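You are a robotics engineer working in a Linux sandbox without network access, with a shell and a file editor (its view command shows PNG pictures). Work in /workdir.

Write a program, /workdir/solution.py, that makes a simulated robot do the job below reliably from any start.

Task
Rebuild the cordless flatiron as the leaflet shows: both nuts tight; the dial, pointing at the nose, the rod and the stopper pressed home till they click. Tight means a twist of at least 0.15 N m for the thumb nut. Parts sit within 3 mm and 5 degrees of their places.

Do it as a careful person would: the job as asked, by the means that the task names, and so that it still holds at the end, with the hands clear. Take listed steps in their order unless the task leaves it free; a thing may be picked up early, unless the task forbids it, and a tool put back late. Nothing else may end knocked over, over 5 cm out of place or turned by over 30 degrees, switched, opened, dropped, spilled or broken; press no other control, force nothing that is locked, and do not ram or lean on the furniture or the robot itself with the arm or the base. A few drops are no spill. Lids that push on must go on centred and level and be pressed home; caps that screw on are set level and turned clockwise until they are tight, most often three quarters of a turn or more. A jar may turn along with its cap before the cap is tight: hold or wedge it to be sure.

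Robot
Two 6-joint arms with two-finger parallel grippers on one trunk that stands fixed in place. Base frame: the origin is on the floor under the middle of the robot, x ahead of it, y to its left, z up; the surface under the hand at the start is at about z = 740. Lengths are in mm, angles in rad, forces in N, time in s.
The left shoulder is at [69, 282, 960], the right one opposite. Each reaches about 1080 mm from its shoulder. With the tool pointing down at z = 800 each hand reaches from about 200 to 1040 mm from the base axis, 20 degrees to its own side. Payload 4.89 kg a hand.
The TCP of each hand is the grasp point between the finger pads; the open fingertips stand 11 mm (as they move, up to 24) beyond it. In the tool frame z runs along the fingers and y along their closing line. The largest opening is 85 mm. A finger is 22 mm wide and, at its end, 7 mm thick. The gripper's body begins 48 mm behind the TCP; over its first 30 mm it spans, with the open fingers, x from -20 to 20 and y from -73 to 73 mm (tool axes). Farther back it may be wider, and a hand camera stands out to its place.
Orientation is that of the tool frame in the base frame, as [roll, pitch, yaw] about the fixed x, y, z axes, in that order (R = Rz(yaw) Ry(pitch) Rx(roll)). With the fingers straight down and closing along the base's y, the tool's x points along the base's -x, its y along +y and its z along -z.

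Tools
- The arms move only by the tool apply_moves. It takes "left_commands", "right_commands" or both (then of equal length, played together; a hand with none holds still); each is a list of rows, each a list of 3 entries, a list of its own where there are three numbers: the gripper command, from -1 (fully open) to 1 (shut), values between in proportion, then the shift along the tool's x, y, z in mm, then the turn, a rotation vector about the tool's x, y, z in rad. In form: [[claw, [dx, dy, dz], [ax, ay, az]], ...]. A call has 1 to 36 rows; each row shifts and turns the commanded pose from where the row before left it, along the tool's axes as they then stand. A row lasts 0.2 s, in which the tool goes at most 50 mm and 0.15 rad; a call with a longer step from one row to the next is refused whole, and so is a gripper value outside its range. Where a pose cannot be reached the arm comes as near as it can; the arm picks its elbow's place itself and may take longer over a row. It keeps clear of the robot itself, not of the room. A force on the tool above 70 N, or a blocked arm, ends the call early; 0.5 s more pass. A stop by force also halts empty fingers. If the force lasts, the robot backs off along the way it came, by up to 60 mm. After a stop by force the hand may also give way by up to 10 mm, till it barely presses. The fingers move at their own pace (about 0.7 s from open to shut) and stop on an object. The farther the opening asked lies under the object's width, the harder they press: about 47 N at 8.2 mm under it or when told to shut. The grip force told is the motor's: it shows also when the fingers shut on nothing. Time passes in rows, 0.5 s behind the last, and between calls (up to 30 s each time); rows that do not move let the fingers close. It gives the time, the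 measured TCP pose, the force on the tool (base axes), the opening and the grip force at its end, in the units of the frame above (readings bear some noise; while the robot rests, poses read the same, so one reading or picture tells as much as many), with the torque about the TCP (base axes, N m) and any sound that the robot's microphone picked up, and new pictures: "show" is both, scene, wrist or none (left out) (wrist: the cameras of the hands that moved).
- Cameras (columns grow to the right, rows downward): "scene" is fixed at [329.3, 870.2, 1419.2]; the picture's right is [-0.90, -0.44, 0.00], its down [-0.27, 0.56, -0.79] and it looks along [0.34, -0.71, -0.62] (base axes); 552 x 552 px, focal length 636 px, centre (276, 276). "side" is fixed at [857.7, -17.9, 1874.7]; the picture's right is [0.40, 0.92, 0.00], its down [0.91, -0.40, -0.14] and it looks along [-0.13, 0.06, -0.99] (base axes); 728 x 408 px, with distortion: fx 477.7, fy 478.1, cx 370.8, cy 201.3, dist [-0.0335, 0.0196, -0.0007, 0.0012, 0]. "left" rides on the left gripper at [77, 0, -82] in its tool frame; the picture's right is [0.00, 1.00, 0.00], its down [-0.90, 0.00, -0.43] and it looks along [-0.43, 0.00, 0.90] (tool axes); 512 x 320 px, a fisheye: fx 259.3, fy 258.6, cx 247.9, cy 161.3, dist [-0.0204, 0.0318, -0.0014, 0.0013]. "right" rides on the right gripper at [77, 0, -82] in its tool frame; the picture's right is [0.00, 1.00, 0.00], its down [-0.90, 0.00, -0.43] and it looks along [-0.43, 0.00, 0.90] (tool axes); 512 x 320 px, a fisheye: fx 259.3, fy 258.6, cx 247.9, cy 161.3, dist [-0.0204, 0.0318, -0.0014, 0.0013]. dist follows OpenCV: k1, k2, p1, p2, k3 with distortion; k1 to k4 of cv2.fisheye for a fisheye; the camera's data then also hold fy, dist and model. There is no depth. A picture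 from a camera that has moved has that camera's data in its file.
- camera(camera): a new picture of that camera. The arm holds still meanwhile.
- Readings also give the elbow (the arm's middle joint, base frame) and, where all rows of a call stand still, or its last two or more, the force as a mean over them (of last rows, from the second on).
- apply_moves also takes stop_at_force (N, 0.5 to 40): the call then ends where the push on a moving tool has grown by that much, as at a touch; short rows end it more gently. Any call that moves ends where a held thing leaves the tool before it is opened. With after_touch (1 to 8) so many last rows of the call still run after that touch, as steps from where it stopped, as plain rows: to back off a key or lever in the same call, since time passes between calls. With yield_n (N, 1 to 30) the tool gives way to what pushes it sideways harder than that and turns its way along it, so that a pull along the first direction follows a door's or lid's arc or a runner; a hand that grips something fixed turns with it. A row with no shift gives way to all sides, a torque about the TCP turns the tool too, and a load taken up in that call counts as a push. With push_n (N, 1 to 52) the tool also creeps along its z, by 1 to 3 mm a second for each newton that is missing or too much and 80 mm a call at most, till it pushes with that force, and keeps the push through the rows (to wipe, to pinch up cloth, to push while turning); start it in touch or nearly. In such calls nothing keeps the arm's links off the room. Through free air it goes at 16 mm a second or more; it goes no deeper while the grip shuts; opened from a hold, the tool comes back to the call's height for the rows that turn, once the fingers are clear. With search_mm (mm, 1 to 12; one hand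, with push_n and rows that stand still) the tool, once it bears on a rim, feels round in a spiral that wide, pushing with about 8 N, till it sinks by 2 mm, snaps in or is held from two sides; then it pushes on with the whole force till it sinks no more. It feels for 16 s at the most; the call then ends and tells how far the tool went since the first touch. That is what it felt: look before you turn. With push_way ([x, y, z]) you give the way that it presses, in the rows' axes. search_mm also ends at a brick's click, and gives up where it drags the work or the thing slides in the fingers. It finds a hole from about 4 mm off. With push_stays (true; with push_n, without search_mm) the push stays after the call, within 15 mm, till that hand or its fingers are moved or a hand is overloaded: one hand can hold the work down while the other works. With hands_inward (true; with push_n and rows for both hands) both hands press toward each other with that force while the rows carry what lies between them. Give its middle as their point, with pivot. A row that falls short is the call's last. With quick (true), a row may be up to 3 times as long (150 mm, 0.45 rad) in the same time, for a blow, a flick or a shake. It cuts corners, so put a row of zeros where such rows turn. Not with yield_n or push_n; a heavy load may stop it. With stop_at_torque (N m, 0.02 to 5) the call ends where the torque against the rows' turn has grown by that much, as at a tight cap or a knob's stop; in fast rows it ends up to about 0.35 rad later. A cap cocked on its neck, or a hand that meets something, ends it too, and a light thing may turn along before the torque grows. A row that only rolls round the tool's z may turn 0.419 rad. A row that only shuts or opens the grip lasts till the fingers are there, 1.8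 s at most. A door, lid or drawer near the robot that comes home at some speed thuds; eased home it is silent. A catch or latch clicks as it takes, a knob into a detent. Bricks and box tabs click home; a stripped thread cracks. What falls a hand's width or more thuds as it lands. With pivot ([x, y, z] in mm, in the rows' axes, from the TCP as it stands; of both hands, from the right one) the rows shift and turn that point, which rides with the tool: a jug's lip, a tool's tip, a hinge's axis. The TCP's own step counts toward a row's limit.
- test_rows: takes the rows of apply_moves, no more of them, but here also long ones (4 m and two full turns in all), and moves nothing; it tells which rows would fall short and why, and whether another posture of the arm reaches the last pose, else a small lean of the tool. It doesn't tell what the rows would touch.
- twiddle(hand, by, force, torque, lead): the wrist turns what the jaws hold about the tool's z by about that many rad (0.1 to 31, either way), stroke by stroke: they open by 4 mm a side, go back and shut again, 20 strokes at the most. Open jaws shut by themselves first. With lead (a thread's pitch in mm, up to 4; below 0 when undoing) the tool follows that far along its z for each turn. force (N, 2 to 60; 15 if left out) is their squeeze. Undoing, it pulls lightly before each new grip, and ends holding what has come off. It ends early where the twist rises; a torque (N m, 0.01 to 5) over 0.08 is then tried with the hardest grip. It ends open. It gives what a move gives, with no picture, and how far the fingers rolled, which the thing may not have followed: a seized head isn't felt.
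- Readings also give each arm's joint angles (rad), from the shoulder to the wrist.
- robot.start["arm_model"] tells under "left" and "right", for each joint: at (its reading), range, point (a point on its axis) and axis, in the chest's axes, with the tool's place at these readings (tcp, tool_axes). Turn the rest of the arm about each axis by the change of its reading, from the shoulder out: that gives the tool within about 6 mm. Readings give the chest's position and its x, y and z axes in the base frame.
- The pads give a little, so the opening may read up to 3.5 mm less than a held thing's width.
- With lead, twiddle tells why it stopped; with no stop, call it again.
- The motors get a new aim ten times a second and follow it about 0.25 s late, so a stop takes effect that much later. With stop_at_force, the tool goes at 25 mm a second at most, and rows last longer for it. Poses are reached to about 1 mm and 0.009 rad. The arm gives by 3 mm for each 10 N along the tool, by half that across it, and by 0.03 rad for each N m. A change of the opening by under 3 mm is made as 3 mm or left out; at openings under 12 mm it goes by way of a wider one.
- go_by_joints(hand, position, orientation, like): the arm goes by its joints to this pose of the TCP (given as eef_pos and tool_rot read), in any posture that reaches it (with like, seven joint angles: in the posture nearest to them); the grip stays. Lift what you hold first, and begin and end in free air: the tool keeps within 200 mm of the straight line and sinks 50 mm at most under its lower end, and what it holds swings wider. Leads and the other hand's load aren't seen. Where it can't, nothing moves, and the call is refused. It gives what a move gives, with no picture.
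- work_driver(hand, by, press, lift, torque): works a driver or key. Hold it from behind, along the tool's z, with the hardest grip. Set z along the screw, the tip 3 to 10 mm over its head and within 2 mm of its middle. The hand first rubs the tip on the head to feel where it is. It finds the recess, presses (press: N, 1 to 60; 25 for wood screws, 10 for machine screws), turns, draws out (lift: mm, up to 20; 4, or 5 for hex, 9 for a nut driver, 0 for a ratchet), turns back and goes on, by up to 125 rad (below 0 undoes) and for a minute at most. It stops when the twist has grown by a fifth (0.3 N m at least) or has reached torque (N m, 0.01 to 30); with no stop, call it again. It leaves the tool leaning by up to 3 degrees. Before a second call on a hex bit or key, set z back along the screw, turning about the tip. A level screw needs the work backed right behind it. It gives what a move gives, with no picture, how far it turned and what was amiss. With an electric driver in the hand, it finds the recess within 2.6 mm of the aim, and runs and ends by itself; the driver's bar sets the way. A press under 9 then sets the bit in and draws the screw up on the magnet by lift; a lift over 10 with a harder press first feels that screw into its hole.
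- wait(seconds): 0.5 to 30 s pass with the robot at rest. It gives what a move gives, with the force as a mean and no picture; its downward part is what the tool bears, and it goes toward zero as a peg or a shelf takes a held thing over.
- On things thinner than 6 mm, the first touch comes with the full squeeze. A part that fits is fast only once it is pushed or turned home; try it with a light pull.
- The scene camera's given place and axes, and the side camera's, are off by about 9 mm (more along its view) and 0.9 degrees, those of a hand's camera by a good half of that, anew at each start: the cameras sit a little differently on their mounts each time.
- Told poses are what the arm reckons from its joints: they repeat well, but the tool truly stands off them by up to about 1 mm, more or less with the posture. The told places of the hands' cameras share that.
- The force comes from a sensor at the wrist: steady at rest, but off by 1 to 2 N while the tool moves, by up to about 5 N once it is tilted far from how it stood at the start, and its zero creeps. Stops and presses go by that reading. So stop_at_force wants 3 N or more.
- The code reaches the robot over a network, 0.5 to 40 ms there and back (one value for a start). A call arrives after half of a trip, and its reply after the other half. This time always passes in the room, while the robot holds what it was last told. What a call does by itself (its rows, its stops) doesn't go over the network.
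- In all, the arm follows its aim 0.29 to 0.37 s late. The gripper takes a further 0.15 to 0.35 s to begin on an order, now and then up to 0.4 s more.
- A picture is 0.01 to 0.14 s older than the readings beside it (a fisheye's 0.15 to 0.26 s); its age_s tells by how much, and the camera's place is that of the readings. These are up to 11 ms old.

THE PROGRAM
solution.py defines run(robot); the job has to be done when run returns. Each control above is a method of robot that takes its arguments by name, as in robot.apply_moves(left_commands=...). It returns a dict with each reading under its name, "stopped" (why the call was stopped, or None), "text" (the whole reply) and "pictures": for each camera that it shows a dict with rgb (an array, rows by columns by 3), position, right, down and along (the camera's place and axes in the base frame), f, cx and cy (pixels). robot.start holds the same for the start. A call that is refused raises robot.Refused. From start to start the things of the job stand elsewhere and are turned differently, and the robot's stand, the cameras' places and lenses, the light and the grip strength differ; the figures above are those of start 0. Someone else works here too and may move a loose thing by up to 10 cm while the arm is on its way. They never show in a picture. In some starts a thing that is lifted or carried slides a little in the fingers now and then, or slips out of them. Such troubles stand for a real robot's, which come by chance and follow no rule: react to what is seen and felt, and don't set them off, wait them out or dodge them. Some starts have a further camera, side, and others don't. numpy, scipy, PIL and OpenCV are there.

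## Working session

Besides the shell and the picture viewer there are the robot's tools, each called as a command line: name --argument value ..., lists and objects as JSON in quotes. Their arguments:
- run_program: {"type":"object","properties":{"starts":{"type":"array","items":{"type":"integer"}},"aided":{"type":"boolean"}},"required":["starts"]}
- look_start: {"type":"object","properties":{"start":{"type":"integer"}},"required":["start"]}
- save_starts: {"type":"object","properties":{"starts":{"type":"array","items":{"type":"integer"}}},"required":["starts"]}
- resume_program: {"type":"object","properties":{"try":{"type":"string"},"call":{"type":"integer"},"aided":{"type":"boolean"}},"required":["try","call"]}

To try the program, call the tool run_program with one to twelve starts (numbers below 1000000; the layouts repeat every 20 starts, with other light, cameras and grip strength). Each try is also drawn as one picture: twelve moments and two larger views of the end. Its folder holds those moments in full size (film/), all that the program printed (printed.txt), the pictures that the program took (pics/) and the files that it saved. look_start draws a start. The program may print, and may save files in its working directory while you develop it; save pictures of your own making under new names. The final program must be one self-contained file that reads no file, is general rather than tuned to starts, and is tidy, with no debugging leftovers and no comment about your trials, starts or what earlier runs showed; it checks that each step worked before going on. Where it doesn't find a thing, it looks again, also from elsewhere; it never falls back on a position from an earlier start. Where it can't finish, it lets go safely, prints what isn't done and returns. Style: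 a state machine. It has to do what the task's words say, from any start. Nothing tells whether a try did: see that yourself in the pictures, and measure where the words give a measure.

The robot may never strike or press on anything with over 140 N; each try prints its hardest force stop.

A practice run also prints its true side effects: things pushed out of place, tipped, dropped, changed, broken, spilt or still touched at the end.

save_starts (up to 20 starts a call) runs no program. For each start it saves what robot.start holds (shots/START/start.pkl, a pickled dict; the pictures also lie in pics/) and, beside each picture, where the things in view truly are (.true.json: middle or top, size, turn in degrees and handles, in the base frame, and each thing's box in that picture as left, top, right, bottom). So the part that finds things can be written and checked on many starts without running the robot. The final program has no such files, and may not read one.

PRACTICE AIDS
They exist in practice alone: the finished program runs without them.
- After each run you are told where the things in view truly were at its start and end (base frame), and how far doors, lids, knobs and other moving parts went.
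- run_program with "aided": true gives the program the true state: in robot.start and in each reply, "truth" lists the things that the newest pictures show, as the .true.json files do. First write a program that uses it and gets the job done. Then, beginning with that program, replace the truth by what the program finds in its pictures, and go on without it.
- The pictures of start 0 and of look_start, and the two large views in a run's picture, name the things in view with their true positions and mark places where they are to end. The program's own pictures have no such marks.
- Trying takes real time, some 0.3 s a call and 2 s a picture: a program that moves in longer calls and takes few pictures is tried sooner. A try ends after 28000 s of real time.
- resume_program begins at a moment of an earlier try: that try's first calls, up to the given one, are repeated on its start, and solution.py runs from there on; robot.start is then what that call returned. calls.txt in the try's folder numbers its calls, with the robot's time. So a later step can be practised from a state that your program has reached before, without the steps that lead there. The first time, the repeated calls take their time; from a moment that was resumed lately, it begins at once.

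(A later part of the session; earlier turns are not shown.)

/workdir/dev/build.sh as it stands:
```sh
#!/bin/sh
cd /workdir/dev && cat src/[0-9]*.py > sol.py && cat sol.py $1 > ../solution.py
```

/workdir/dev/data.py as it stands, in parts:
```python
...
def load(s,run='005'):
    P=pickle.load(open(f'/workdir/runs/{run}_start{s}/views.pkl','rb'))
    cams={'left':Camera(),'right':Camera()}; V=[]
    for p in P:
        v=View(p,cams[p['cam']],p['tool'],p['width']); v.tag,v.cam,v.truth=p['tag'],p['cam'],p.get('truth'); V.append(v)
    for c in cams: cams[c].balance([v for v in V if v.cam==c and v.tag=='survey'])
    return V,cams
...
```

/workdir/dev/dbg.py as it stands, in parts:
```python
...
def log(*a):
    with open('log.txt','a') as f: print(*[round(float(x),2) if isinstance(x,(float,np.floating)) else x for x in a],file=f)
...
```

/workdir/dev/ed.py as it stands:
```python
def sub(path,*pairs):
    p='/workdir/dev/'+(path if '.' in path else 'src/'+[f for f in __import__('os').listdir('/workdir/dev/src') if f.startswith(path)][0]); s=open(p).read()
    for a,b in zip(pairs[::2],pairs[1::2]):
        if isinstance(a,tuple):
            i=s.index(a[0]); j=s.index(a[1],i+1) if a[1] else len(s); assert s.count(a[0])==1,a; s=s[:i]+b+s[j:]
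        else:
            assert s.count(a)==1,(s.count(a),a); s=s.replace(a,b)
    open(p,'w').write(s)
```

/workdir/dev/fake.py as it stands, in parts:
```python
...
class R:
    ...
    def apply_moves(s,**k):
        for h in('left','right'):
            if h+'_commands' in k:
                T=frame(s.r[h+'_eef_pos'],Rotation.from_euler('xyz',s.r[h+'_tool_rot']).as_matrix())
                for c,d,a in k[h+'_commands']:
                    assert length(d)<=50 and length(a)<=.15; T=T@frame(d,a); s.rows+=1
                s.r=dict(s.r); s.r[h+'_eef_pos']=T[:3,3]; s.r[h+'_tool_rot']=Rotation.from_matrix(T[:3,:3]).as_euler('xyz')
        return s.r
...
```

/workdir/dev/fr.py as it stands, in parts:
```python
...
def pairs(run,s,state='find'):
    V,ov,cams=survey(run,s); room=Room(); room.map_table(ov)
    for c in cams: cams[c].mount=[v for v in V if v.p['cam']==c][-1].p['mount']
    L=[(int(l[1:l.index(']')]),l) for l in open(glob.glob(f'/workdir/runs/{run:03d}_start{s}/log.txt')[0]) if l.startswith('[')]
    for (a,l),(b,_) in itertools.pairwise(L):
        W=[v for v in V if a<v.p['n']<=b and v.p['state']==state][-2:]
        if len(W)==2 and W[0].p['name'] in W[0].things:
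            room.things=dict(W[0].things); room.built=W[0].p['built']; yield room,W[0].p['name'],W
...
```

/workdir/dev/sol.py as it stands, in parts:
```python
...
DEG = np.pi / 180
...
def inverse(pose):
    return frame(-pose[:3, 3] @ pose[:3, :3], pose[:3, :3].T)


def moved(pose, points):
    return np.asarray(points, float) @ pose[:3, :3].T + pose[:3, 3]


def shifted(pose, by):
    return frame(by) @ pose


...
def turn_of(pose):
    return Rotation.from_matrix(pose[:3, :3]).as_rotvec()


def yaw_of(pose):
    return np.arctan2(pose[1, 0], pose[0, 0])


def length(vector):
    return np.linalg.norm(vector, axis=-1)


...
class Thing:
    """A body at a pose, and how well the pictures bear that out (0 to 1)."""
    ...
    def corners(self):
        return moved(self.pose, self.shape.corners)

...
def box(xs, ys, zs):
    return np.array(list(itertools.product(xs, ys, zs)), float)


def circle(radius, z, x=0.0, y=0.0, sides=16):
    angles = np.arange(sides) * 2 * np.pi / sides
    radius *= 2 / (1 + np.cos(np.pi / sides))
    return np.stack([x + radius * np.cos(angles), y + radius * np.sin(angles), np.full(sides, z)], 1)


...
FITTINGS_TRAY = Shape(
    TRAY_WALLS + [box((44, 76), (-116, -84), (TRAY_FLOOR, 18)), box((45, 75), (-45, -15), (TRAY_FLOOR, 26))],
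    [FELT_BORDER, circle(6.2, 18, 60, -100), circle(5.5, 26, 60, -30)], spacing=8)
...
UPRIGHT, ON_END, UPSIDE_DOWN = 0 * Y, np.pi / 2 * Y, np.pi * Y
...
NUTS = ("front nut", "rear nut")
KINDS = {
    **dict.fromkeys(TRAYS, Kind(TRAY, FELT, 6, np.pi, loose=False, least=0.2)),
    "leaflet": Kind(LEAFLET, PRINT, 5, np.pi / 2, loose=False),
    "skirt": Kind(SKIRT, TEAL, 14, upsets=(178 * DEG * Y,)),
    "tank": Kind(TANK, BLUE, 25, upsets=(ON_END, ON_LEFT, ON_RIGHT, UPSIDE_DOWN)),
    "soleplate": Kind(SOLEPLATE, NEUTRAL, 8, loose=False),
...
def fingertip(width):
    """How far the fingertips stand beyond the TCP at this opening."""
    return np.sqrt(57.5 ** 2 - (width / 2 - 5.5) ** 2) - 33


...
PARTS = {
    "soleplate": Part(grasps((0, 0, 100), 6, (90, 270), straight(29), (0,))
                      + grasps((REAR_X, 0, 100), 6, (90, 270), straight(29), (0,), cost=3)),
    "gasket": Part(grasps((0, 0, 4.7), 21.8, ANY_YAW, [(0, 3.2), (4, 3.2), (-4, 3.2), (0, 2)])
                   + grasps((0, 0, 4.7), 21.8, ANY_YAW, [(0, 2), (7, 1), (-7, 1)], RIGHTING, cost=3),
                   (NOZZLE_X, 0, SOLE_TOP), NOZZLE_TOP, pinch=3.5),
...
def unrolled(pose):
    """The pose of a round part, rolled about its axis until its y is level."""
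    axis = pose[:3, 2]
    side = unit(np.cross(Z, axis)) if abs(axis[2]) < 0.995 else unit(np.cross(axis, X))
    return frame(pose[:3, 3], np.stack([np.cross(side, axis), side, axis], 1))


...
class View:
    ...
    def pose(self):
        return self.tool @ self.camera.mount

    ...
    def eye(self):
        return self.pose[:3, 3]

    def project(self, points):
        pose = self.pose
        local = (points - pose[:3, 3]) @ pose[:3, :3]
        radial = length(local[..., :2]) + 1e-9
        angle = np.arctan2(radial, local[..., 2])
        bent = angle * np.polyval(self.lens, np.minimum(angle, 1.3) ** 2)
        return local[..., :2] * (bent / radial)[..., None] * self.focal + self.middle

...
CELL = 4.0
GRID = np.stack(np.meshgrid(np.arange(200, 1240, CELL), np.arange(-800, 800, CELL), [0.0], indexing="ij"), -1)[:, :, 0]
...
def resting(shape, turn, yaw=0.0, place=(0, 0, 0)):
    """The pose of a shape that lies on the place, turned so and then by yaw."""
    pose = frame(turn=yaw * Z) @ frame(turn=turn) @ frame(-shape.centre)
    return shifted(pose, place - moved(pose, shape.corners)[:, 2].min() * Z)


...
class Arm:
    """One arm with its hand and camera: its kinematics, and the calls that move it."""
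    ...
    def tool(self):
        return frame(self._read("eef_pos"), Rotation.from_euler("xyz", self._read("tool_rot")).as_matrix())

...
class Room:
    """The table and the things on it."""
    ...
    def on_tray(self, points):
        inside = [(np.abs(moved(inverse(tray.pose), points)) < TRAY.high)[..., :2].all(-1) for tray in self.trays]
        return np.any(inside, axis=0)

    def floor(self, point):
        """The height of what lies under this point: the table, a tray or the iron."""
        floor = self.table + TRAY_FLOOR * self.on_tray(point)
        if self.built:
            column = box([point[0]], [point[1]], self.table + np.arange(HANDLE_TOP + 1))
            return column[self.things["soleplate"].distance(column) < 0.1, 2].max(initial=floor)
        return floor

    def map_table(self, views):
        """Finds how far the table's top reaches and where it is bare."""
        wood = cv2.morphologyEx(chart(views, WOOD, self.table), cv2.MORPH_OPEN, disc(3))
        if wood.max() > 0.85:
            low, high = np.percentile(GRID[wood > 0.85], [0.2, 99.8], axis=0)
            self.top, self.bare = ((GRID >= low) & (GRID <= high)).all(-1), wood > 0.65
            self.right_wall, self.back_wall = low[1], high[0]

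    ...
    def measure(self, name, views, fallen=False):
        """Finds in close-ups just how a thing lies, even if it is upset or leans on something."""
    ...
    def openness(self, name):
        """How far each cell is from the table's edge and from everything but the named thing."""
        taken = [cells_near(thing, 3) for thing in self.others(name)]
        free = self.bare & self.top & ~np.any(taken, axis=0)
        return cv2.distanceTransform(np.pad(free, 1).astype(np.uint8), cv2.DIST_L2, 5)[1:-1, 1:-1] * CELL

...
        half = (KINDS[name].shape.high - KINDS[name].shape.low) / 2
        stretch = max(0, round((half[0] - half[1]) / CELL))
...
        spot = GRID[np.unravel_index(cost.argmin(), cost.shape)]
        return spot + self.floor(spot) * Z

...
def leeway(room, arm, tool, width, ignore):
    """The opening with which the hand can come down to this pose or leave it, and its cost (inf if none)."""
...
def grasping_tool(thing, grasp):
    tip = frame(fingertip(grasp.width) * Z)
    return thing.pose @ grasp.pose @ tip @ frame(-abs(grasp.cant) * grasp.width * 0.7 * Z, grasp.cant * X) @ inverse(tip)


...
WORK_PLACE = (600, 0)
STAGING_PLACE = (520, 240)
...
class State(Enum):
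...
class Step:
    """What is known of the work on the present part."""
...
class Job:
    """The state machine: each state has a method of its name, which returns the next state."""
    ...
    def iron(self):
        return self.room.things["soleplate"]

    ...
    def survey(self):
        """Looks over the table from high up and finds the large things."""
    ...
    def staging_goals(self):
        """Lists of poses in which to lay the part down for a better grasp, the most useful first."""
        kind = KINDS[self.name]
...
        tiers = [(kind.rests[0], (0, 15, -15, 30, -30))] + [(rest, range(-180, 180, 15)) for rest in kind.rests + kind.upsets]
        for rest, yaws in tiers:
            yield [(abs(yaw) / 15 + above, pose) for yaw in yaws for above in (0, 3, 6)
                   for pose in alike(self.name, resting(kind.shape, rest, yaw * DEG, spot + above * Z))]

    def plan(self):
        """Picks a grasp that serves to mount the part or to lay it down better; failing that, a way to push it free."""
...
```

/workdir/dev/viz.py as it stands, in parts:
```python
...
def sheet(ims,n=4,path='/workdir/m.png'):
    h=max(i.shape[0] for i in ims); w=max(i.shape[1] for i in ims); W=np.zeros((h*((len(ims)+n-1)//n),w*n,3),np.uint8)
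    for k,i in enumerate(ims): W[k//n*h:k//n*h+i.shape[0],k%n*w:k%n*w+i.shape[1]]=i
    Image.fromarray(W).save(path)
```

View /workdir/m.png

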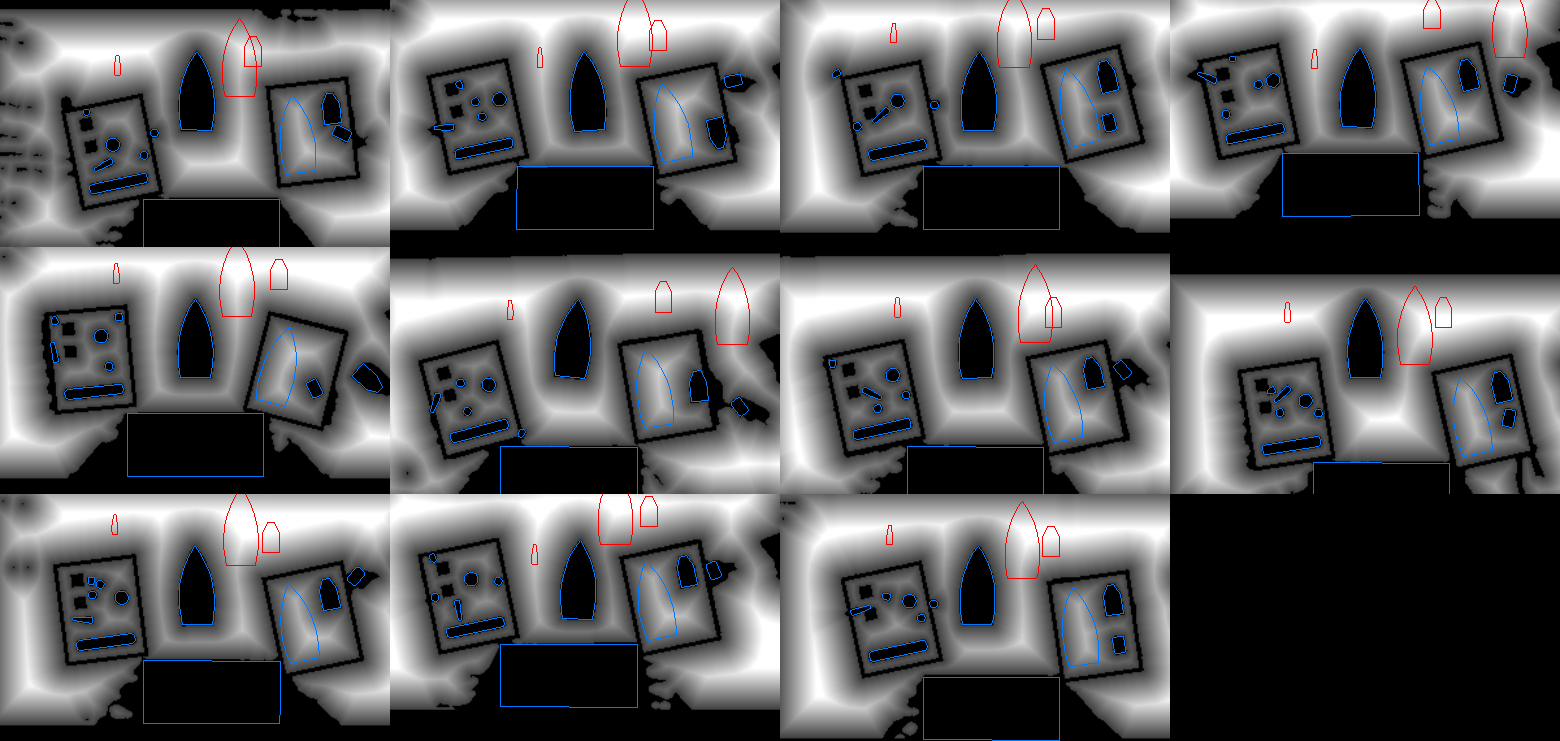

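```bash
cd /workdir/dev; export OMP_NUM_THREADS=1 OPENBLAS_NUM_THREADS=1; python - <<'E'
from ed import sub
sub('50',('''    def free_spot(''','''        spot = GRID['''),
'''    def free_spot(self, name, wish, space):
        """A bare place near the wish that takes the part, lying along x, if possible with that much space about it."""
        half = (KINDS[name].shape.high - KINDS[name].shape.low) / 2
        stretch = max(0, round((half[0] - half[1]) / CELL))
        room = cv2.erode(self.openness(name), np.ones((2 * stretch + 1, 1)))
        lack = 4 * np.maximum(0, space - room) + 40 * np.maximum(0, half[1:].max() + 30 - room)
        cost = length(GRID[..., :2] - wish) + lack
''')
sub('70',('''        wish = STAGING_PLACE''','''        tiers = '''),
'''        wish, space = (STAGING_PLACE * np.array([1, self.arm.outward]), 90) if self.room.built else (WORK_PLACE, 125)
        spot = self.room.free_spot(self.name, wish, space)
''')
E
sh build.sh; cat > n2.py <<'E'
from fr import *
ims=[]
for run,ss in ((10,(101,104,109,111,202,210,215,216,218,219)),(9,(100,103,105,106,107,108,112,113))):
  for s in ss:
    V,ov,cams=survey(run,s); room=Room(); room.map_table(ov); x0=GRID[room.top][:,0].min(); v=ov[0]; im=v.rgb.copy()
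    for q in v.project(box([x0],range(-300,800,15),[740])): cv2.circle(im,tuple(q.astype(int)),2,(255,0,0),-1)
    cv2.putText(im,f'{s} x0={x0}',(5,25),0,.9,(0,255,0),2); ims.append(cv2.resize(im,(256,160),interpolation=cv2.INTER_AREA))
sheet(ims,6)
E
python n2.py
```

```text
(no output)
```

View /workdir/m.png

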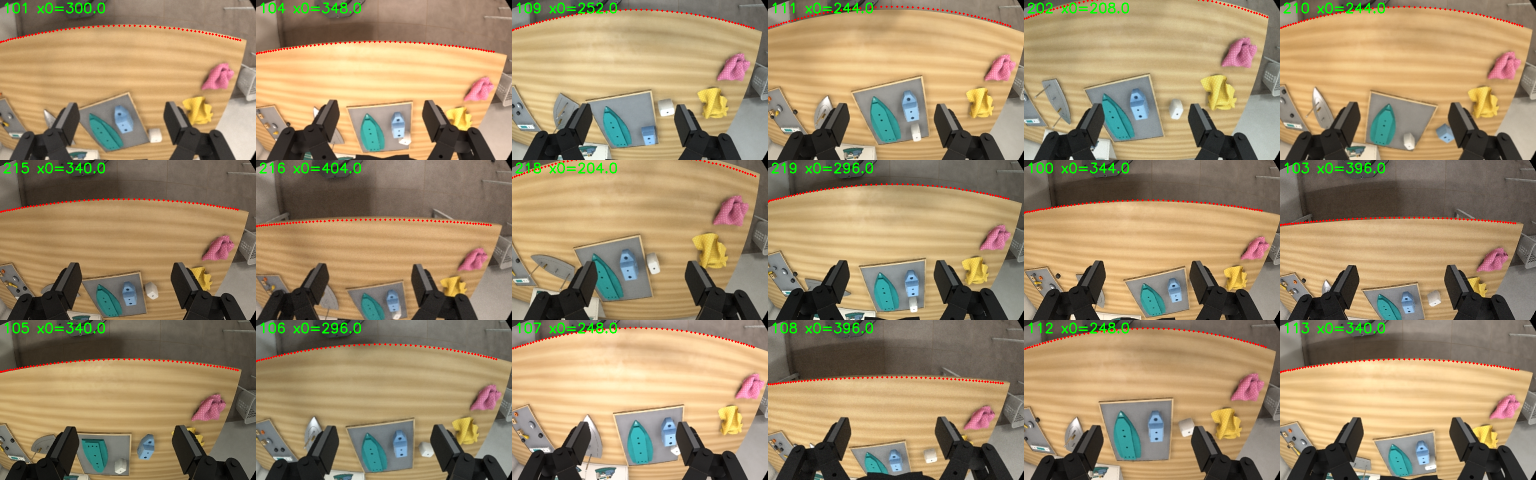

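```bash
cd /workdir/dev; export OMP_NUM_THREADS=1 OPENBLAS_NUM_THREADS=1; python - <<'E'
from ed import sub
sub('70','box((480, 680, 880), (-450, -200, 50, 300, 550), [room.table])','box(range(310, 900, 190), range(-450, 600, 250), [room.table])')
E
sh build.sh; cat > n3.py <<'E'
from fr import *
class R: start=pickle.load(open('/workdir/shots/8/start.pkl','rb')); Refused=KeyError
ims=[]
def show(j,v,name):
    t0=time.time(); j.step=Step(); j.to_do=[name]; th=j.room.things[name]
    try: st=j.plan()
    except Setback as e: print(name,th.centre,e); return
    if st is State.NUDGE:
        a,b=j.step.push; print(name,th.centre,'nudge',(b-a)[:3,3],'h',round(a[2,3]-fingertip(0)-th.corners[:,2].min(),1),f'{time.time()-t0:.0f}s',end=' -> ')
        th.pose=shifted(th.pose,(b-a)[:3,3]*.9); j.step=Step(); st=j.plan(); print(st.name,j.step.purpose.name)
    else: print(name,th.centre,j.step.purpose.name,j.step.grasp.pitch,round(j.step.grasp.cost,1),leeway(j.room,j.arm,grasping_tool(th,j.step.grasp),j.step.grasp.width,(name,))[1],f'{time.time()-t0:.0f}s')
for s in (109,111):
    for room,name,W in pairs(10,s):
        if name=='stopper': break
    room.bare|=room.on_tray(GRID); room.measure(name,W)
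    j=Job(R); j.room=room; j.arm.partner.aim=j.arm.partner.rest; show(j,W[0],name)
tray=[t for t in room.trays if t.shape is FITTINGS_TRAY][0]
for name,rest,spots in (('stopper',92*DEG*Y,[(108,-137,45),(60,-64,0),(60,-56,0),(86,-30,90),(135,0,90),(138,0,0),(97,-100,0),(60,-132,90)]),('gasket',UPRIGHT,[(107,-137,0),(60,-64,0),(87,-30,0),(136.5,0,0),(97,-100,0),(60,-132,0)]),('dial',UPRIGHT,[(97,-128,0),(97,-30,0),(146,0,0)]),('rod',84*DEG*Y,[(60,-64,0),(86,-30,90),(135,0,90),(109,0,90)])):
    room.things.pop('stopper',None);room.things.pop('rod',None)
    for x,y,yaw in spots:
        p=moved(tray.pose,(x,y,0)); p[2]=room.floor(p); P=resting(KINDS[name].shape,rest,yaw_of(tray.pose)+yaw*DEG,p)
        room.things[name]=Thing(KINDS[name].shape,P if KINDS[name].period else unrolled(P),.7); print((x,y,yaw),end=' '); show(j,W[0],name); room.things.pop(name)
E
python n3.py
```

```text
stopper [ 578.16 -382.28  755.37] nudge [38.18 38.18  0.  ] h 6.5 1s -> GRIP SET_DOWN
stopper [ 545.32 -427.88  749.36] nudge [-37.67  10.09   0.  ] h 2.5 1s -> GRIP SET_DOWN
(108, -137, 45) stopper [ 571.63 -393.76  755.37] SET_DOWN -90 5.6 0 0s
(60, -64, 0) stopper [ 632.98 -331.56  755.37] nudge [-13.98  52.16   0.  ] h 2.5 1s -> GRIP SET_DOWN
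(60, -56, 0) stopper [ 640.8  -329.88  755.37] nudge [-13.98  52.16   0.  ] h 2.5 1s -> GRIP SET_DOWN
(86, -30, 90) stopper [ 671.67 -349.87  755.37] nudge [52.16 13.98  0.  ] h 2.5 1s -> GRIP SET_DOWN
(135, 0, 90) stopper [ 711.25 -391.51  749.37] nudge [ 19.5  -33.77   0.  ] h 12.5 1s -> GRIP SET_DOWN
(138, 0, 0) stopper [ 711.88 -394.45  749.37] SET_DOWN -90 2.8 0 0s
(97, -100, 0) stopper [ 605.51 -375.27  755.37] SET_DOWN -90 2.8 0 0s
(60, -132, 90) stopper [ 566.48 -345.78  755.37] SET_DOWN -90 4.2 0 0s
(107, -137, 0) gasket [ 571.42 -392.78  750.75] SET_DOWN 0 10.0 0 5s
(60, -64, 0) gasket [ 632.98 -331.56  750.75] SET_DOWN 0 0.0 0 4s
(87, -30, 0) gasket [ 671.87 -350.85  750.75] SET_DOWN 0 1.4 1 1s
(136.5, 0, 0) gasket [ 711.56 -392.98  744.75] SET_DOWN 0 1.4 2.5 1s
(97, -100, 0) gasket [ 605.51 -375.27  750.75] SET_DOWN 0 0.0 0 7s
(60, -132, 0) gasket [ 566.48 -345.78  750.75] SET_DOWN 0 0.0 1 2s
(97, -128, 0) dial [ 578.13 -381.12  752.25] MOUNT 0 1.4 0 0s
(97, -30, 0) dial [ 673.97 -360.63  752.25] MOUNT 0 1.4 0 0s
(146, 0, 0) dial [ 713.55 -402.27  746.25] MOUNT 0 1.4 0 0s
(60, -64, 0) rod [ 632.98 -331.56  753.87] SET_DOWN -90 4.9 9 0s
(86, -30, 90) rod [ 671.67 -349.87  753.87] nudge [52.16 13.98  0.  ] h 2.5 1s -> GRIP MOUNT
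(135, 0, 90) rod [ 711.25 -391.51  747.87] nudge [ 27.   -46.77   0.  ] h 12.5 1s -> GRIP MOUNT
(109, 0, 90) rod [ 705.81 -366.09  753.87] SET_DOWN -84 5.4 0 0s
```

```bash
cd /workdir/dev; cat build.sh; cat dbg.py > drop.py; cat >> drop.py <<'E'

# ---- development: lets parts fall on purpose, to practise the recoveries
import random
_send0=Arm._send; _DROPS=None; P_DROP=dict.fromkeys(PARTS,.55); P_DROP.update(gasket=.8,soleplate=0); P_NUDGE=.12
def _send(self,steps,**o):
    j=self.robot.job
    if self.load and self.robot.state=='mount' and not o and len(steps)>4 and j.name in _DROPS and random.random()<.5:
        _DROPS.remove(j.name); k=random.randint(0,len(steps)-4); steps=steps[:k+4]
        rows=[[float(np.clip(1-2*(self.opening if i<k else self.width+6)/85,-1,1)),s[:3,3].tolist(),turn_of(s).tolist()] for i,s in enumerate(steps)]
        self.reading=self.robot.apply_moves(**{f"{self.side}_commands":rows}); _send0(self,[np.eye(4)])
        return f'DROPPED at {moved(inverse(j.iron.pose),self.tool[:3,3]).round()}'
    return _send0(self,steps,**o)
Arm._send=_send
_plan0=Job.plan
def _plan(self):
    global _DROPS,_NUDGES
    if _DROPS is None:
        random.seed(int(self.iron.pose[0,3]*100)); _DROPS={n for n in PARTS if random.random()<P_DROP[n]}; _NUDGES={n for n in PARTS if n!='soleplate' and random.random()<P_NUDGE*(3 if n in('stopper','rod') else 1)}
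    if self.name in _NUDGES: _NUDGES.remove(self.name); self.step.spurned=(None,None)
    return _plan0(self)
Job.plan=_plan
_fin0=Job.finish
def _fin(self):
    if len(self.to_do)>1 and self.name in('gasket','dial','stopper')+NUTS and not self.arm.load:
        log('  SETBACK finish GIVEN UP'); print('given up:',self.name); self.room.things.pop(self.to_do.pop(0),None); self.step=Step(); return State.FIND
    return _fin0(self)
Job.finish=_fin
E
sh build.sh drop.py; python -c "import sol"
```

```text
#!/bin/sh
cd /workdir/dev && cat src/[0-9]*.py > sol.py && cat sol.py $1 > ../solution.py
```

run_program --starts '[300,301,302,303,304,305,306,307,308,309,310,311]' --aided true

```text
start 300: the program ran to its end; ended at 370 s after 239 calls; force stops 0; side effects: none; picture: runs/011_start300/film.png
truly, at the start (base frame, mm): soleplate middle [755.0, 92.0, 795.0], turned -172.0 degrees; steam gasket middle [698.0, -230.0, 751.0], turned 9.0 degrees; iron skirt middle [782.0, 363.0, 759.0], turned 16.0 degrees; water tank middle [687.0, 455.0, 773.0], turned 16.0 degrees; heel block middle [660.0, 545.0, 767.0], turned -43.0 degrees; iron handle middle [891.0, -202.0, 754.0], turned -78.0 degrees; thermostat dial middle [750.0, -166.0, 752.0], turned -78.0 degrees; thumb nut middle [665.0, -84.0, 748.0], turned 87.0 degrees; thumb nut middle [828.0, -216.0, 754.0], turned -78.0 degrees; anti-scale rod middle [739.0, -276.0, 754.0], turned 40.0 degrees; filler stopper middle [681.0, -274.0, 757.0], turned 168.0 degrees; fittings tray middle [793.0, -223.0, 753.0], turned -78.0 degrees
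truly, at the end (base frame, mm): soleplate middle [589.0, 53.0, 795.0], turned 0.0 degrees; steam gasket middle [569.0, 52.0, 755.0], turned 122.0 degrees; iron skirt middle [589.0, 54.0, 854.0], turned 1.0 degrees; water tank middle [687.0, 455.0, 773.0], turned 16.0 degrees; heel block middle [660.0, 545.0, 767.0], turned -43.0 degrees; iron handle middle [891.0, -202.0, 754.0], turned -78.0 degrees; thermostat dial middle [750.0, -166.0, 752.0], turned -78.0 degrees; thumb nut middle [665.0, -84.0, 748.0], turned 87.0 degrees; thumb nut middle [828.0, -216.0, 754.0], turned -78.0 degrees; anti-scale rod middle [739.0, -276.0, 754.0], turned 40.0 degrees; filler stopper middle [681.0, -274.0, 757.0], turned 168.0 degrees
Not done: skirt, dial, heel block, tank, handle, front nut, rear nut, stopper, rod (the iron is not where it was).

start 301: the program ran to its end; ended at 1700 s after 941 calls; force stops 0; side effects: none; picture: runs/011_start301/film.png
truly, at the start (base frame, mm): soleplate middle [727.0, 29.0, 795.0], turned 12.0 degrees; steam gasket middle [560.0, -293.0, 750.0], turned 134.0 degrees; iron skirt middle [725.0, 261.0, 759.0], turned 22.0 degrees; water tank middle [621.0, 343.0, 773.0], turned 22.0 degrees; heel block middle [732.0, 482.0, 767.0], turned -1.0 degrees; iron handle middle [835.0, -313.0, 754.0], turned -78.0 degrees; thermostat dial middle [679.0, -273.0, 752.0], turned 159.0 degrees; thumb nut middle [771.0, -410.0, 754.0], turned -167.0 degrees; thumb nut middle [679.0, -380.0, 754.0], turned -62.0 degrees; anti-scale rod middle [750.0, -376.0, 754.0], turned -51.0 degrees; filler stopper middle [621.0, -422.0, 755.0], turned -79.0 degrees; fittings tray middle [737.0, -332.0, 753.0], turned -78.0 degrees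; housing tray middle [706.0, 307.0, 745.0], turned -68.0 degrees
truly, at the end (base frame, mm): soleplate middle [603.0, -2.0, 795.0], turned 0.0 degrees; steam gasket middle [584.0, -2.0, 755.0], turned -37.0 degrees; iron skirt middle [605.0, -2.0, 763.0], turned 0.0 degrees; water tank middle [553.0, -2.0, 797.0], turned 0.0 degrees; heel block middle [703.0, -1.0, 797.0], turned 0.0 degrees; iron handle middle [629.0, -1.0, 833.0], turned 1.0 degrees; thermostat dial middle [642.0, -1.0, 777.0], turned 0.0 degrees; thumb nut middle [555.0, -2.0, 849.0], turned -163.0 degrees; thumb nut middle [702.0, -1.0, 849.0], turned -139.0 degrees; anti-scale rod middle [584.0, -2.0, 831.0], turned 135.0 degrees; filler stopper middle [473.0, -220.0, 749.0], turned 87.0 degrees; housing tray middle [706.0, 307.0, 745.0], turned -68.0 degrees
given up: stopper
The iron is rebuilt: both nuts are tight; the dial, the stopper and the rod have clicked.

start 302: the program ran to its end; ended at 1725 s after 919 calls; force stops 0; side effects: none; picture: runs/011_start302/film.png
truly, at the start (base frame, mm): soleplate middle [589.0, -43.0, 795.0], turned -173.0 degrees; steam gasket middle [529.0, -492.0, 751.0], turned 54.0 degrees; iron skirt middle [639.0, 218.0, 759.0], turned 13.0 degrees; water tank middle [548.0, 315.0, 773.0], turned 13.0 degrees; heel block middle [575.0, 446.0, 767.0], turned 76.0 degrees; iron handle middle [730.0, -339.0, 754.0], turned -78.0 degrees; thermostat dial middle [566.0, -284.0, 752.0], turned -165.0 degrees; thumb nut middle [579.0, -329.0, 754.0], turned 15.0 degrees; thumb nut middle [671.0, -429.0, 754.0], turned -72.0 degrees; anti-scale rod middle [556.0, -488.0, 756.0], turned 70.0 degrees; filler stopper middle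 [503.0, -408.0, 755.0], turned -77.0 degrees; housing tray middle [626.0, 267.0, 745.0], turned -77.0 degrees; fittings tray middle [632.0, -360.0, 753.0], turned -78.0 degrees; leaflet middle [885.0, -44.0, 873.0], turned -90.0 degrees
truly, at the end (base frame, mm): soleplate middle [598.0, -24.0, 795.0], turned -5.0 degrees; steam gasket middle [578.0, -22.0, 755.0], turned 68.0 degrees; iron skirt middle [599.0, -24.0, 763.0], turned -5.0 degrees; water tank middle [548.0, -19.0, 797.0], turned -5.0 degrees; heel block middle [697.0, -32.0, 797.0], turned -5.0 degrees; iron handle middle [624.0, -26.0, 833.0], turned -4.0 degrees; thermostat dial middle [637.0, -27.0, 777.0], turned -5.0 degrees; thumb nut middle [697.0, -32.0, 849.0], turned 176.0 degrees; thumb nut middle [550.0, -20.0, 849.0], turned -80.0 degrees; anti-scale rod middle [579.0, -22.0, 831.0], turned 25.0 degrees; filler stopper middle [346.0, -188.0, 749.0], turned 99.0 degrees; fittings tray middle [632.0, -360.0, 753.0], turned -78.0 degrees; housing tray middle [626.0, 267.0, 745.0], turned -77.0 degrees; pink napkin middle [355.0, 681.0, 760.0], its own corners [[352.0, 669.0, 740.0], [341.0, 628.0, 741.0], [415.0, 624.0, 741.0], [378.0, 756.0, 741.0]], 20% lying open; yellow napkin middle [545.0, 638.0, 754.0], its own corners [[605.0, 729.0, 752.0], [556.0, 674.0, 741.0], [474.0, 528.0, 742.0], [518.0, 703.0, 741.0]], 29% lying open
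given up: stopper
The iron is rebuilt: both nuts are tight; the dial, the stopper and the rod have clicked.

start 303: the program ran to its end; ended at 1504 s after 786 calls; force stops 0; side effects: none; picture: runs/011_start303/film.png
truly, at the start (base frame, mm): soleplate middle [786.0, -41.0, 795.0], turned -12.0 degrees; steam gasket middle [720.0, -266.0, 751.0], turned -74.0 degrees; iron skirt middle [844.0, 261.0, 759.0], turned 12.0 degrees; water tank middle [755.0, 360.0, 773.0], turned 12.0 degrees; heel block middle [740.0, 475.0, 767.0], turned 39.0 degrees; iron handle middle [932.0, -278.0, 754.0], turned -74.0 degrees; thermostat dial middle [803.0, -320.0, 752.0], turned -53.0 degrees; thumb nut middle [698.0, -183.0, 748.0], turned 84.0 degrees; thumb nut middle [996.0, -239.0, 748.0], turned 10.0 degrees; anti-scale rod middle [786.0, -439.0, 756.0], turned 58.0 degrees; filler stopper middle [731.0, -405.0, 757.0], turned 118.0 degrees; housing tray middle [833.0, 310.0, 745.0], turned -78.0 degrees
truly, at the end (base frame, mm): soleplate middle [601.0, 0.0, 795.0], turned -1.0 degrees; steam gasket middle [581.0, 1.0, 755.0], turned -58.0 degrees; iron skirt middle [601.0, 1.0, 763.0], turned -1.0 degrees; water tank middle [550.0, 1.0, 797.0], turned -1.0 degrees; heel block middle [700.0, -1.0, 797.0], turned -1.0 degrees; iron handle middle [627.0, 0.0, 833.0], turned -1.0 degrees; thermostat dial middle [634.0, -20.0, 791.0], turned -80.0 degrees; thumb nut middle [553.0, 1.0, 849.0], turned 102.0 degrees; thumb nut middle [517.0, -241.0, 748.0], turned -159.0 degrees; anti-scale rod middle [786.0, -439.0, 756.0], turned 73.0 degrees; filler stopper middle [731.0, -405.0, 757.0], turned 118.0 degrees
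given up: dial
Not done: rear nut, stopper, rod (the rear nut did not go down into its place).

start 304: the program ran to its end; ended at 1587 s after 841 calls; force stops 0; side effects: none; picture: runs/011_start304/film.png
truly, at the start (base frame, mm): soleplate middle [713.0, 103.0, 795.0], turned 12.0 degrees; steam gasket middle [635.0, -391.0, 745.0], turned 92.0 degrees; iron skirt middle [732.0, 311.0, 759.0], turned 7.0 degrees; water tank middle [652.0, 418.0, 773.0], turned 7.0 degrees; heel block middle [729.0, 451.0, 773.0], turned -28.0 degrees; iron handle middle [884.0, -237.0, 754.0], turned -78.0 degrees; thermostat dial middle [764.0, -254.0, 752.0], turned -92.0 degrees; thumb nut middle [728.0, -127.0, 748.0], turned -150.0 degrees; thumb nut middle [796.0, -158.0, 754.0], turned 164.0 degrees; anti-scale rod middle [828.0, -285.0, 754.0], turned -121.0 degrees; filler stopper middle [664.0, -336.0, 757.0], turned -120.0 degrees; housing tray middle [725.0, 361.0, 745.0], turned -83.0 degrees; fittings tray middle [786.0, -257.0, 753.0], turned -78.0 degrees
truly, at the end (base frame, mm): soleplate middle [603.0, 0.0, 795.0], turned -1.0 degrees; steam gasket middle [583.0, 1.0, 755.0], turned 102.0 degrees; iron skirt middle [604.0, 0.0, 763.0], turned -1.0 degrees; water tank middle [553.0, 1.0, 797.0], turned -1.0 degrees; heel block middle [702.0, -1.0, 797.0], turned -1.0 degrees; iron handle middle [629.0, 0.0, 833.0], turned -1.0 degrees; thermostat dial middle [642.0, 0.0, 777.0], turned -1.0 degrees; thumb nut middle [702.0, -1.0, 849.0], turned 9.0 degrees; thumb nut middle [555.0, 1.0, 849.0], turned 131.0 degrees; anti-scale rod middle [583.0, 0.0, 831.0], turned -173.0 degrees; filler stopper middle [522.0, -239.0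, 749.0], turned -91.0 degrees
given up: stopper
The iron is rebuilt: both nuts are tight; the dial, the stopper and the rod have clicked.

start 305: the program ran to its end; ended at 1513 s after 773 calls; force stops 0; side effects: none; picture: runs/011_start305/film.png
truly, at the start (base frame, mm): soleplate middle [727.0, -50.0, 795.0], turned 113.0 degrees; steam gasket middle [646.0, -369.0, 751.0], turned -3.0 degrees; iron skirt middle [765.0, 220.0, 759.0], turned -179.0 degrees; water tank middle [672.0, 432.0, 767.0], turned -15.0 degrees; heel block middle [790.0, 326.0, 773.0], turned 50.0 degrees; iron handle middle [874.0, -351.0, 754.0], turned -82.0 degrees; thermostat dial middle [724.0, -388.0, 752.0], turned 20.0 degrees; thumb nut middle [714.0, -274.0, 754.0], turned 37.0 degrees; thumb nut middle [802.0, -394.0, 754.0], turned 71.0 degrees; anti-scale rod middle [808.0, -469.0, 754.0], turned 143.0 degrees; filler stopper middle [665.0, -417.0, 755.0], turned 84.0 degrees; fittings tray middle [775.0, -365.0, 753.0], turned -82.0 degrees
truly, at the end (base frame, mm): soleplate middle [599.0, -5.0, 795.0], turned 3.0 degrees; steam gasket middle [579.0, -6.0, 755.0], turned 19.0 degrees; iron skirt middle [600.0, -4.0, 763.0], turned 3.0 degrees; water tank middle [549.0, -7.0, 797.0], turned 3.0 degrees; heel block middle [698.0, 1.0, 797.0], turned 4.0 degrees; iron handle middle [625.0, -3.0, 833.0], turned 3.0 degrees; thermostat dial middle [638.0, -3.0, 777.0], turned 4.0 degrees; thumb nut middle [698.0, 1.0, 849.0], turned 83.0 degrees; thumb nut middle [551.0, -7.0, 849.0], turned 50.0 degrees; anti-scale rod middle [579.0, -6.0, 831.0], turned 99.0 degrees; filler stopper middle [505.0, -223.0, 749.0], turned -83.0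 degrees
given up: stopper
The iron is rebuilt: both nuts are tight; the dial, the stopper and the rod have clicked.

start 306: the program ran to its end; ended at 1837 s after 969 calls; force stops 0; side effects: none; picture: runs/011_start306/film.png
truly, at the start (base frame, mm): soleplate middle [651.0, 66.0, 795.0], turned -16.0 degrees; steam gasket middle [652.0, -281.0, 751.0], turned -12.0 degrees; iron skirt middle [721.0, 312.0, 759.0], turned 8.0 degrees; water tank middle [639.0, 416.0, 773.0], turned 8.0 degrees; heel block middle [688.0, 531.0, 767.0], turned 160.0 degrees; iron handle middle [837.0, -228.0, 754.0], turned -76.0 degrees; thermostat dial middle [710.0, -260.0, 752.0], turned 73.0 degrees; thumb nut middle [759.0, -180.0, 754.0], turned -76.0 degrees; thumb nut middle [774.0, -243.0, 754.0], turned -76.0 degrees; anti-scale rod middle [706.0, -389.0, 756.0], turned -79.0 degrees; filler stopper middle [642.0, -384.0, 755.0], turned 1.0 degrees; housing tray middle [713.0, 361.0, 745.0], turned -82.0 degrees; fittings tray middle [740.0, -252.0, 753.0], turned -76.0 degrees
truly, at the end (base frame, mm): soleplate middle [601.0, 0.0, 795.0], turned 1.0 degrees; steam gasket middle [580.0, -1.0, 755.0], turned 123.0 degrees; iron skirt middle [602.0, 0.0, 763.0], turned 1.0 degrees; water tank middle [550.0, -1.0, 797.0], turned 0.0 degrees; heel block middle [700.0, 1.0, 797.0], turned -179.0 degrees; iron handle middle [627.0, 1.0, 833.0], turned 1.0 degrees; thermostat dial middle [640.0, 0.0, 777.0], turned 1.0 degrees; thumb nut middle [700.0, 1.0, 849.0], turned 51.0 degrees; thumb nut middle [553.0, -1.0, 849.0], turned -11.0 degrees; anti-scale rod middle [581.0, 0.0, 831.0], turned 157.0 degrees; filler stopper middle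 [482.0, -260.0, 749.0], turned 105.0 degrees
given up: stopper
The iron is rebuilt: both nuts are tight; the dial, the stopper and the rod have clicked.

start 307: the program ran to its end; ended at 1630 s after 874 calls; force stops 0; side effects: none; picture: runs/011_start307/film.png
truly, at the start (base frame, mm): soleplate middle [652.0, 158.0, 795.0], turned -8.0 degrees; steam gasket middle [548.0, -237.0, 751.0], turned 51.0 degrees; iron skirt middle [671.0, 364.0, 759.0], turned 7.0 degrees; water tank middle [590.0, 469.0, 773.0], turned 8.0 degrees; heel block middle [670.0, 507.0, 773.0], turned 135.0 degrees; iron handle middle [770.0, -179.0, 754.0], turned -77.0 degrees; thermostat dial middle [601.0, -143.0, 752.0], turned -156.0 degrees; thumb nut middle [724.0, -289.0, 754.0], turned -103.0 degrees; thumb nut middle [661.0, -111.0, 754.0], turned -145.0 degrees; anti-scale rod middle [684.0, -250.0, 754.0], turned -98.0 degrees; filler stopper middle [571.0, -331.0, 755.0], turned 51.0 degrees; fittings tray middle [673.0, -202.0, 753.0], turned -77.0 degrees; housing tray middle [663.0, 414.0, 745.0], turned -82.0 degrees
truly, at the end (base frame, mm): soleplate middle [589.0, 50.0, 795.0], turned -1.0 degrees; steam gasket middle [570.0, 50.0, 755.0], turned 44.0 degrees; iron skirt middle [590.0, 50.0, 763.0], turned -1.0 degrees; water tank middle [539.0, 50.0, 797.0], turned 0.0 degrees; heel block middle [689.0, 48.0, 797.0], turned 179.0 degrees; iron handle middle [615.0, 50.0, 833.0], turned -1.0 degrees; thermostat dial middle [628.0, 49.0, 777.0], turned -1.0 degrees; thumb nut middle [688.0, 48.0, 849.0], turned 132.0 degrees; thumb nut middle [541.0, 51.0, 849.0], turned 171.0 degrees; anti-scale rod middle [570.0, 50.0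, 831.0], turned 153.0 degrees; filler stopper middle [434.0, -256.0, 749.0], turned -86.0 degrees; housing tray middle [663.0, 414.0, 745.0], turned -82.0 degrees; fittings tray middle [672.0, -201.0, 753.0], turned -77.0 degrees
given up: stopper
The iron is rebuilt: both nuts are tight; the dial, the stopper and the rod have clicked.

start 308: the program ran to its end; ended at 1468 s after 616 calls; force stops 0; side effects: none; picture: runs/011_start308/film.png
truly, at the start (base frame, mm): soleplate middle [824.0, -28.0, 795.0], turned 13.0 degrees; steam gasket middle [736.0, -354.0, 751.0], turned -4.0 degrees; iron skirt middle [844.0, 261.0, 759.0], turned 12.0 degrees; water tank middle [755.0, 360.0, 773.0], turned 12.0 degrees; heel block middle [740.0, 514.0, 767.0], turned -169.0 degrees; iron handle middle [930.0, -277.0, 754.0], turned -73.0 degrees; thermostat dial middle [755.0, -174.0, 746.0], turned 8.0 degrees; thumb nut middle [802.0, -326.0, 754.0], turned 120.0 degrees; thumb nut middle [792.0, -379.0, 754.0], turned -57.0 degrees; anti-scale rod middle [866.0, -318.0, 754.0], turned -154.0 degrees; filler stopper middle [753.0, -304.0, 755.0], turned -2.0 degrees; housing tray middle [833.0, 310.0, 745.0], turned -78.0 degrees
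truly, at the end (base frame, mm): soleplate middle [600.0, -1.0, 795.0], turned -2.0 degrees; steam gasket middle [580.0, -1.0, 755.0], turned 53.0 degrees; iron skirt middle [601.0, -1.0, 763.0], turned -3.0 degrees; water tank middle [550.0, 1.0, 797.0], turned -3.0 degrees; heel block middle [699.0, -5.0, 797.0], turned 178.0 degrees; iron handle middle [626.0, -2.0, 833.0], turned -2.0 degrees; thermostat dial middle [639.0, -3.0, 777.0], turned -3.0 degrees; thumb nut middle [552.0, 1.0, 849.0], turned 141.0 degrees; thumb nut middle [699.0, -5.0, 849.0], turned -152.0 degrees; anti-scale rod middle [580.0, -1.0, 831.0], turned 64.0 degrees; filler stopper middle [515.0, -290.0, 749.0], turned 104.0 degrees
given up: stopper
The iron is rebuilt: both nuts are tight; the dial, the stopper and the rod have clicked.

start 309: the program ran to its end; ended at 1780 s after 949 calls; force stops 0; side effects: none; picture: runs/011_start309/film.png
truly, at the start (base frame, mm): soleplate middle [653.0, 18.0, 795.0], turned 145.0 degrees; steam gasket middle [561.0, -358.0, 751.0], turned 170.0 degrees; iron skirt middle [694.0, 261.0, 759.0], turned 12.0 degrees; water tank middle [729.0, 406.0, 773.0], turned -168.0 degrees; heel block middle [567.0, 455.0, 767.0], turned 12.0 degrees; iron handle middle [776.0, -311.0, 754.0], turned -78.0 degrees; thermostat dial middle [623.0, -267.0, 752.0], turned 5.0 degrees; thumb nut middle [678.0, -316.0, 754.0], turned -109.0 degrees; thumb nut middle [631.0, -338.0, 754.0], turned -174.0 degrees; anti-scale rod middle [710.0, -435.0, 756.0], turned 94.0 degrees; filler stopper middle [580.0, -387.0, 755.0], turned -156.0 degrees; fittings tray middle [678.0, -332.0, 753.0], turned -78.0 degrees; housing tray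 middle [683.0, 310.0, 745.0], turned -78.0 degrees
truly, at the end (base frame, mm): soleplate middle [600.0, 2.0, 795.0], turned 1.0 degrees; steam gasket middle [580.0, 2.0, 755.0], turned -141.0 degrees; iron skirt middle [601.0, 3.0, 763.0], turned 1.0 degrees; water tank middle [550.0, 2.0, 797.0], turned 1.0 degrees; heel block middle [699.0, 4.0, 797.0], turned 1.0 degrees; iron handle middle [626.0, 3.0, 833.0], turned 1.0 degrees; thermostat dial middle [639.0, 3.0, 777.0], turned 1.0 degrees; thumb nut middle [552.0, 2.0, 849.0], turned -113.0 degrees; thumb nut middle [699.0, 4.0, 849.0], turned 34.0 degrees; anti-scale rod middle [580.0, 2.0, 831.0], turned 143.0 degrees; filler stopper middle [512.0, -97.0, 749.0], turned -104.0 degrees; fittings tray middle [678.0, -333.0, 753.0], turned -78.0 degrees; housing tray middle [683.0, 310.0, 745.0], turned -78.0 degrees
given up: stopper
The iron is rebuilt: both nuts are tight; the dial, the stopper and the rod have clicked.

start 310: the program ran to its end; ended at 1500 s after 797 calls; force stops 0; side effects: none; picture: runs/011_start310/film.png
truly, at the start (base frame, mm): soleplate middle [625.0, -21.0, 795.0], turned -4.0 degrees; steam gasket middle [580.0, -358.0, 751.0], turned -70.0 degrees; iron skirt middle [683.0, 260.0, 759.0], turned -15.0 degrees; water tank middle [728.0, 533.0, 767.0], turned -132.0 degrees; heel block middle [753.0, 366.0, 773.0], turned -65.0 degrees; iron handle middle [764.0, -313.0, 754.0], turned -84.0 degrees; thermostat dial middle [593.0, -290.0, 752.0], turned 68.0 degrees; thumb nut middle [535.0, -236.0, 754.0], turned 10.0 degrees; thumb nut middle [686.0, -266.0, 754.0], turned -168.0 degrees; anti-scale rod middle [643.0, -434.0, 754.0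], turned 134.0 degrees; filler stopper middle [544.0, -433.0, 755.0], turned -61.0 degrees; housing tray middle [695.0, 309.0, 745.0], turned -105.0 degrees; fittings tray middle [665.0, -322.0, 753.0], turned -84.0 degrees
truly, at the end (base frame, mm): soleplate middle [600.0, -2.0, 795.0], turned 0.0 degrees; steam gasket middle [580.0, -3.0, 755.0], turned 36.0 degrees; iron skirt middle [601.0, -3.0, 763.0], turned 0.0 degrees; water tank middle [550.0, -3.0, 797.0], turned 0.0 degrees; heel block middle [700.0, -2.0, 797.0], turned -180.0 degrees; iron handle middle [626.0, -2.0, 833.0], turned 1.0 degrees; thermostat dial middle [639.0, -2.0, 777.0], turned 1.0 degrees; thumb nut middle [699.0, -2.0, 849.0], turned -66.0 degrees; thumb nut middle [552.0, -3.0, 849.0], turned 165.0 degrees; anti-scale rod middle [580.0, -3.0, 831.0], turned -104.0 degrees; filler stopper middle [447.0, -356.0, 749.0], turned -53.0 degrees; fittings tray middle [665.0, -322.0, 753.0], turned -84.0 degrees; housing tray middle [694.0, 306.0, 745.0], turned -104.0 degrees
given up: stopper
The iron is rebuilt: both nuts are tight; the dial, the stopper and the rod have clicked.

start 311: the program ran to its end; ended at 1579 s after 831 calls; force stops 0; side effects: none; picture: runs/011_start311/film.png
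truly, at the start (base frame, mm): soleplate middle [646.0, 52.0, 795.0], turned -23.0 degrees; steam gasket middle [576.0, -297.0, 751.0], turned -104.0 degrees; iron skirt middle [646.0, 310.0, 759.0], turned 15.0 degrees; water tank middle [553.0, 405.0, 773.0], turned 15.0 degrees; heel block middle [689.0, 440.0, 773.0], turned -75.0 degrees; iron handle middle [780.0, -239.0, 754.0], turned -78.0 degrees; thermostat dial middle [629.0, -239.0, 752.0], turned -152.0 degrees; thumb nut middle [708.0, -363.0, 754.0], turned -123.0 degrees; thumb nut middle [642.0, -126.0, 748.0], turned 98.0 degrees; anti-scale rod middle [674.0, -292.0, 754.0], turned -51.0 degrees; filler stopper middle [545.0, -428.0, 749.0], turned 33.0 degrees; fittings tray middle [682.0, -260.0, 753.0], turned -78.0 degrees; housing tray middle [633.0, 358.0, 745.0], turned -75.0 degrees
truly, at the end (base frame, mm): soleplate middle [603.0, 9.0, 795.0], turned -1.0 degrees; steam gasket middle [583.0, 10.0, 755.0], turned -130.0 degrees; iron skirt middle [604.0, 9.0, 763.0], turned -1.0 degrees; water tank middle [553.0, 10.0, 797.0], turned -1.0 degrees; heel block middle [702.0, 7.0, 797.0], turned 179.0 degrees; iron handle middle [629.0, 9.0, 833.0], turned -1.0 degrees; thermostat dial middle [642.0, 9.0, 777.0], turned 0.0 degrees; thumb nut middle [555.0, 10.0, 849.0], turned -169.0 degrees; thumb nut middle [702.0, 8.0, 849.0], turned 79.0 degrees; anti-scale rod middle [583.0, 10.0, 831.0], turned -47.0 degrees; filler stopper middle [429.0, -252.0, 749.0], turned 89.0 degrees; housing tray middle [633.0, 358.0, 745.0], turned -75.0 degrees; fittings tray middle [682.0, -260.0, 753.0], turned -78.0 degrees
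given up: stopper
The iron is rebuilt: both nuts are tight; the dial, the stopper and the rod have clicked.
```

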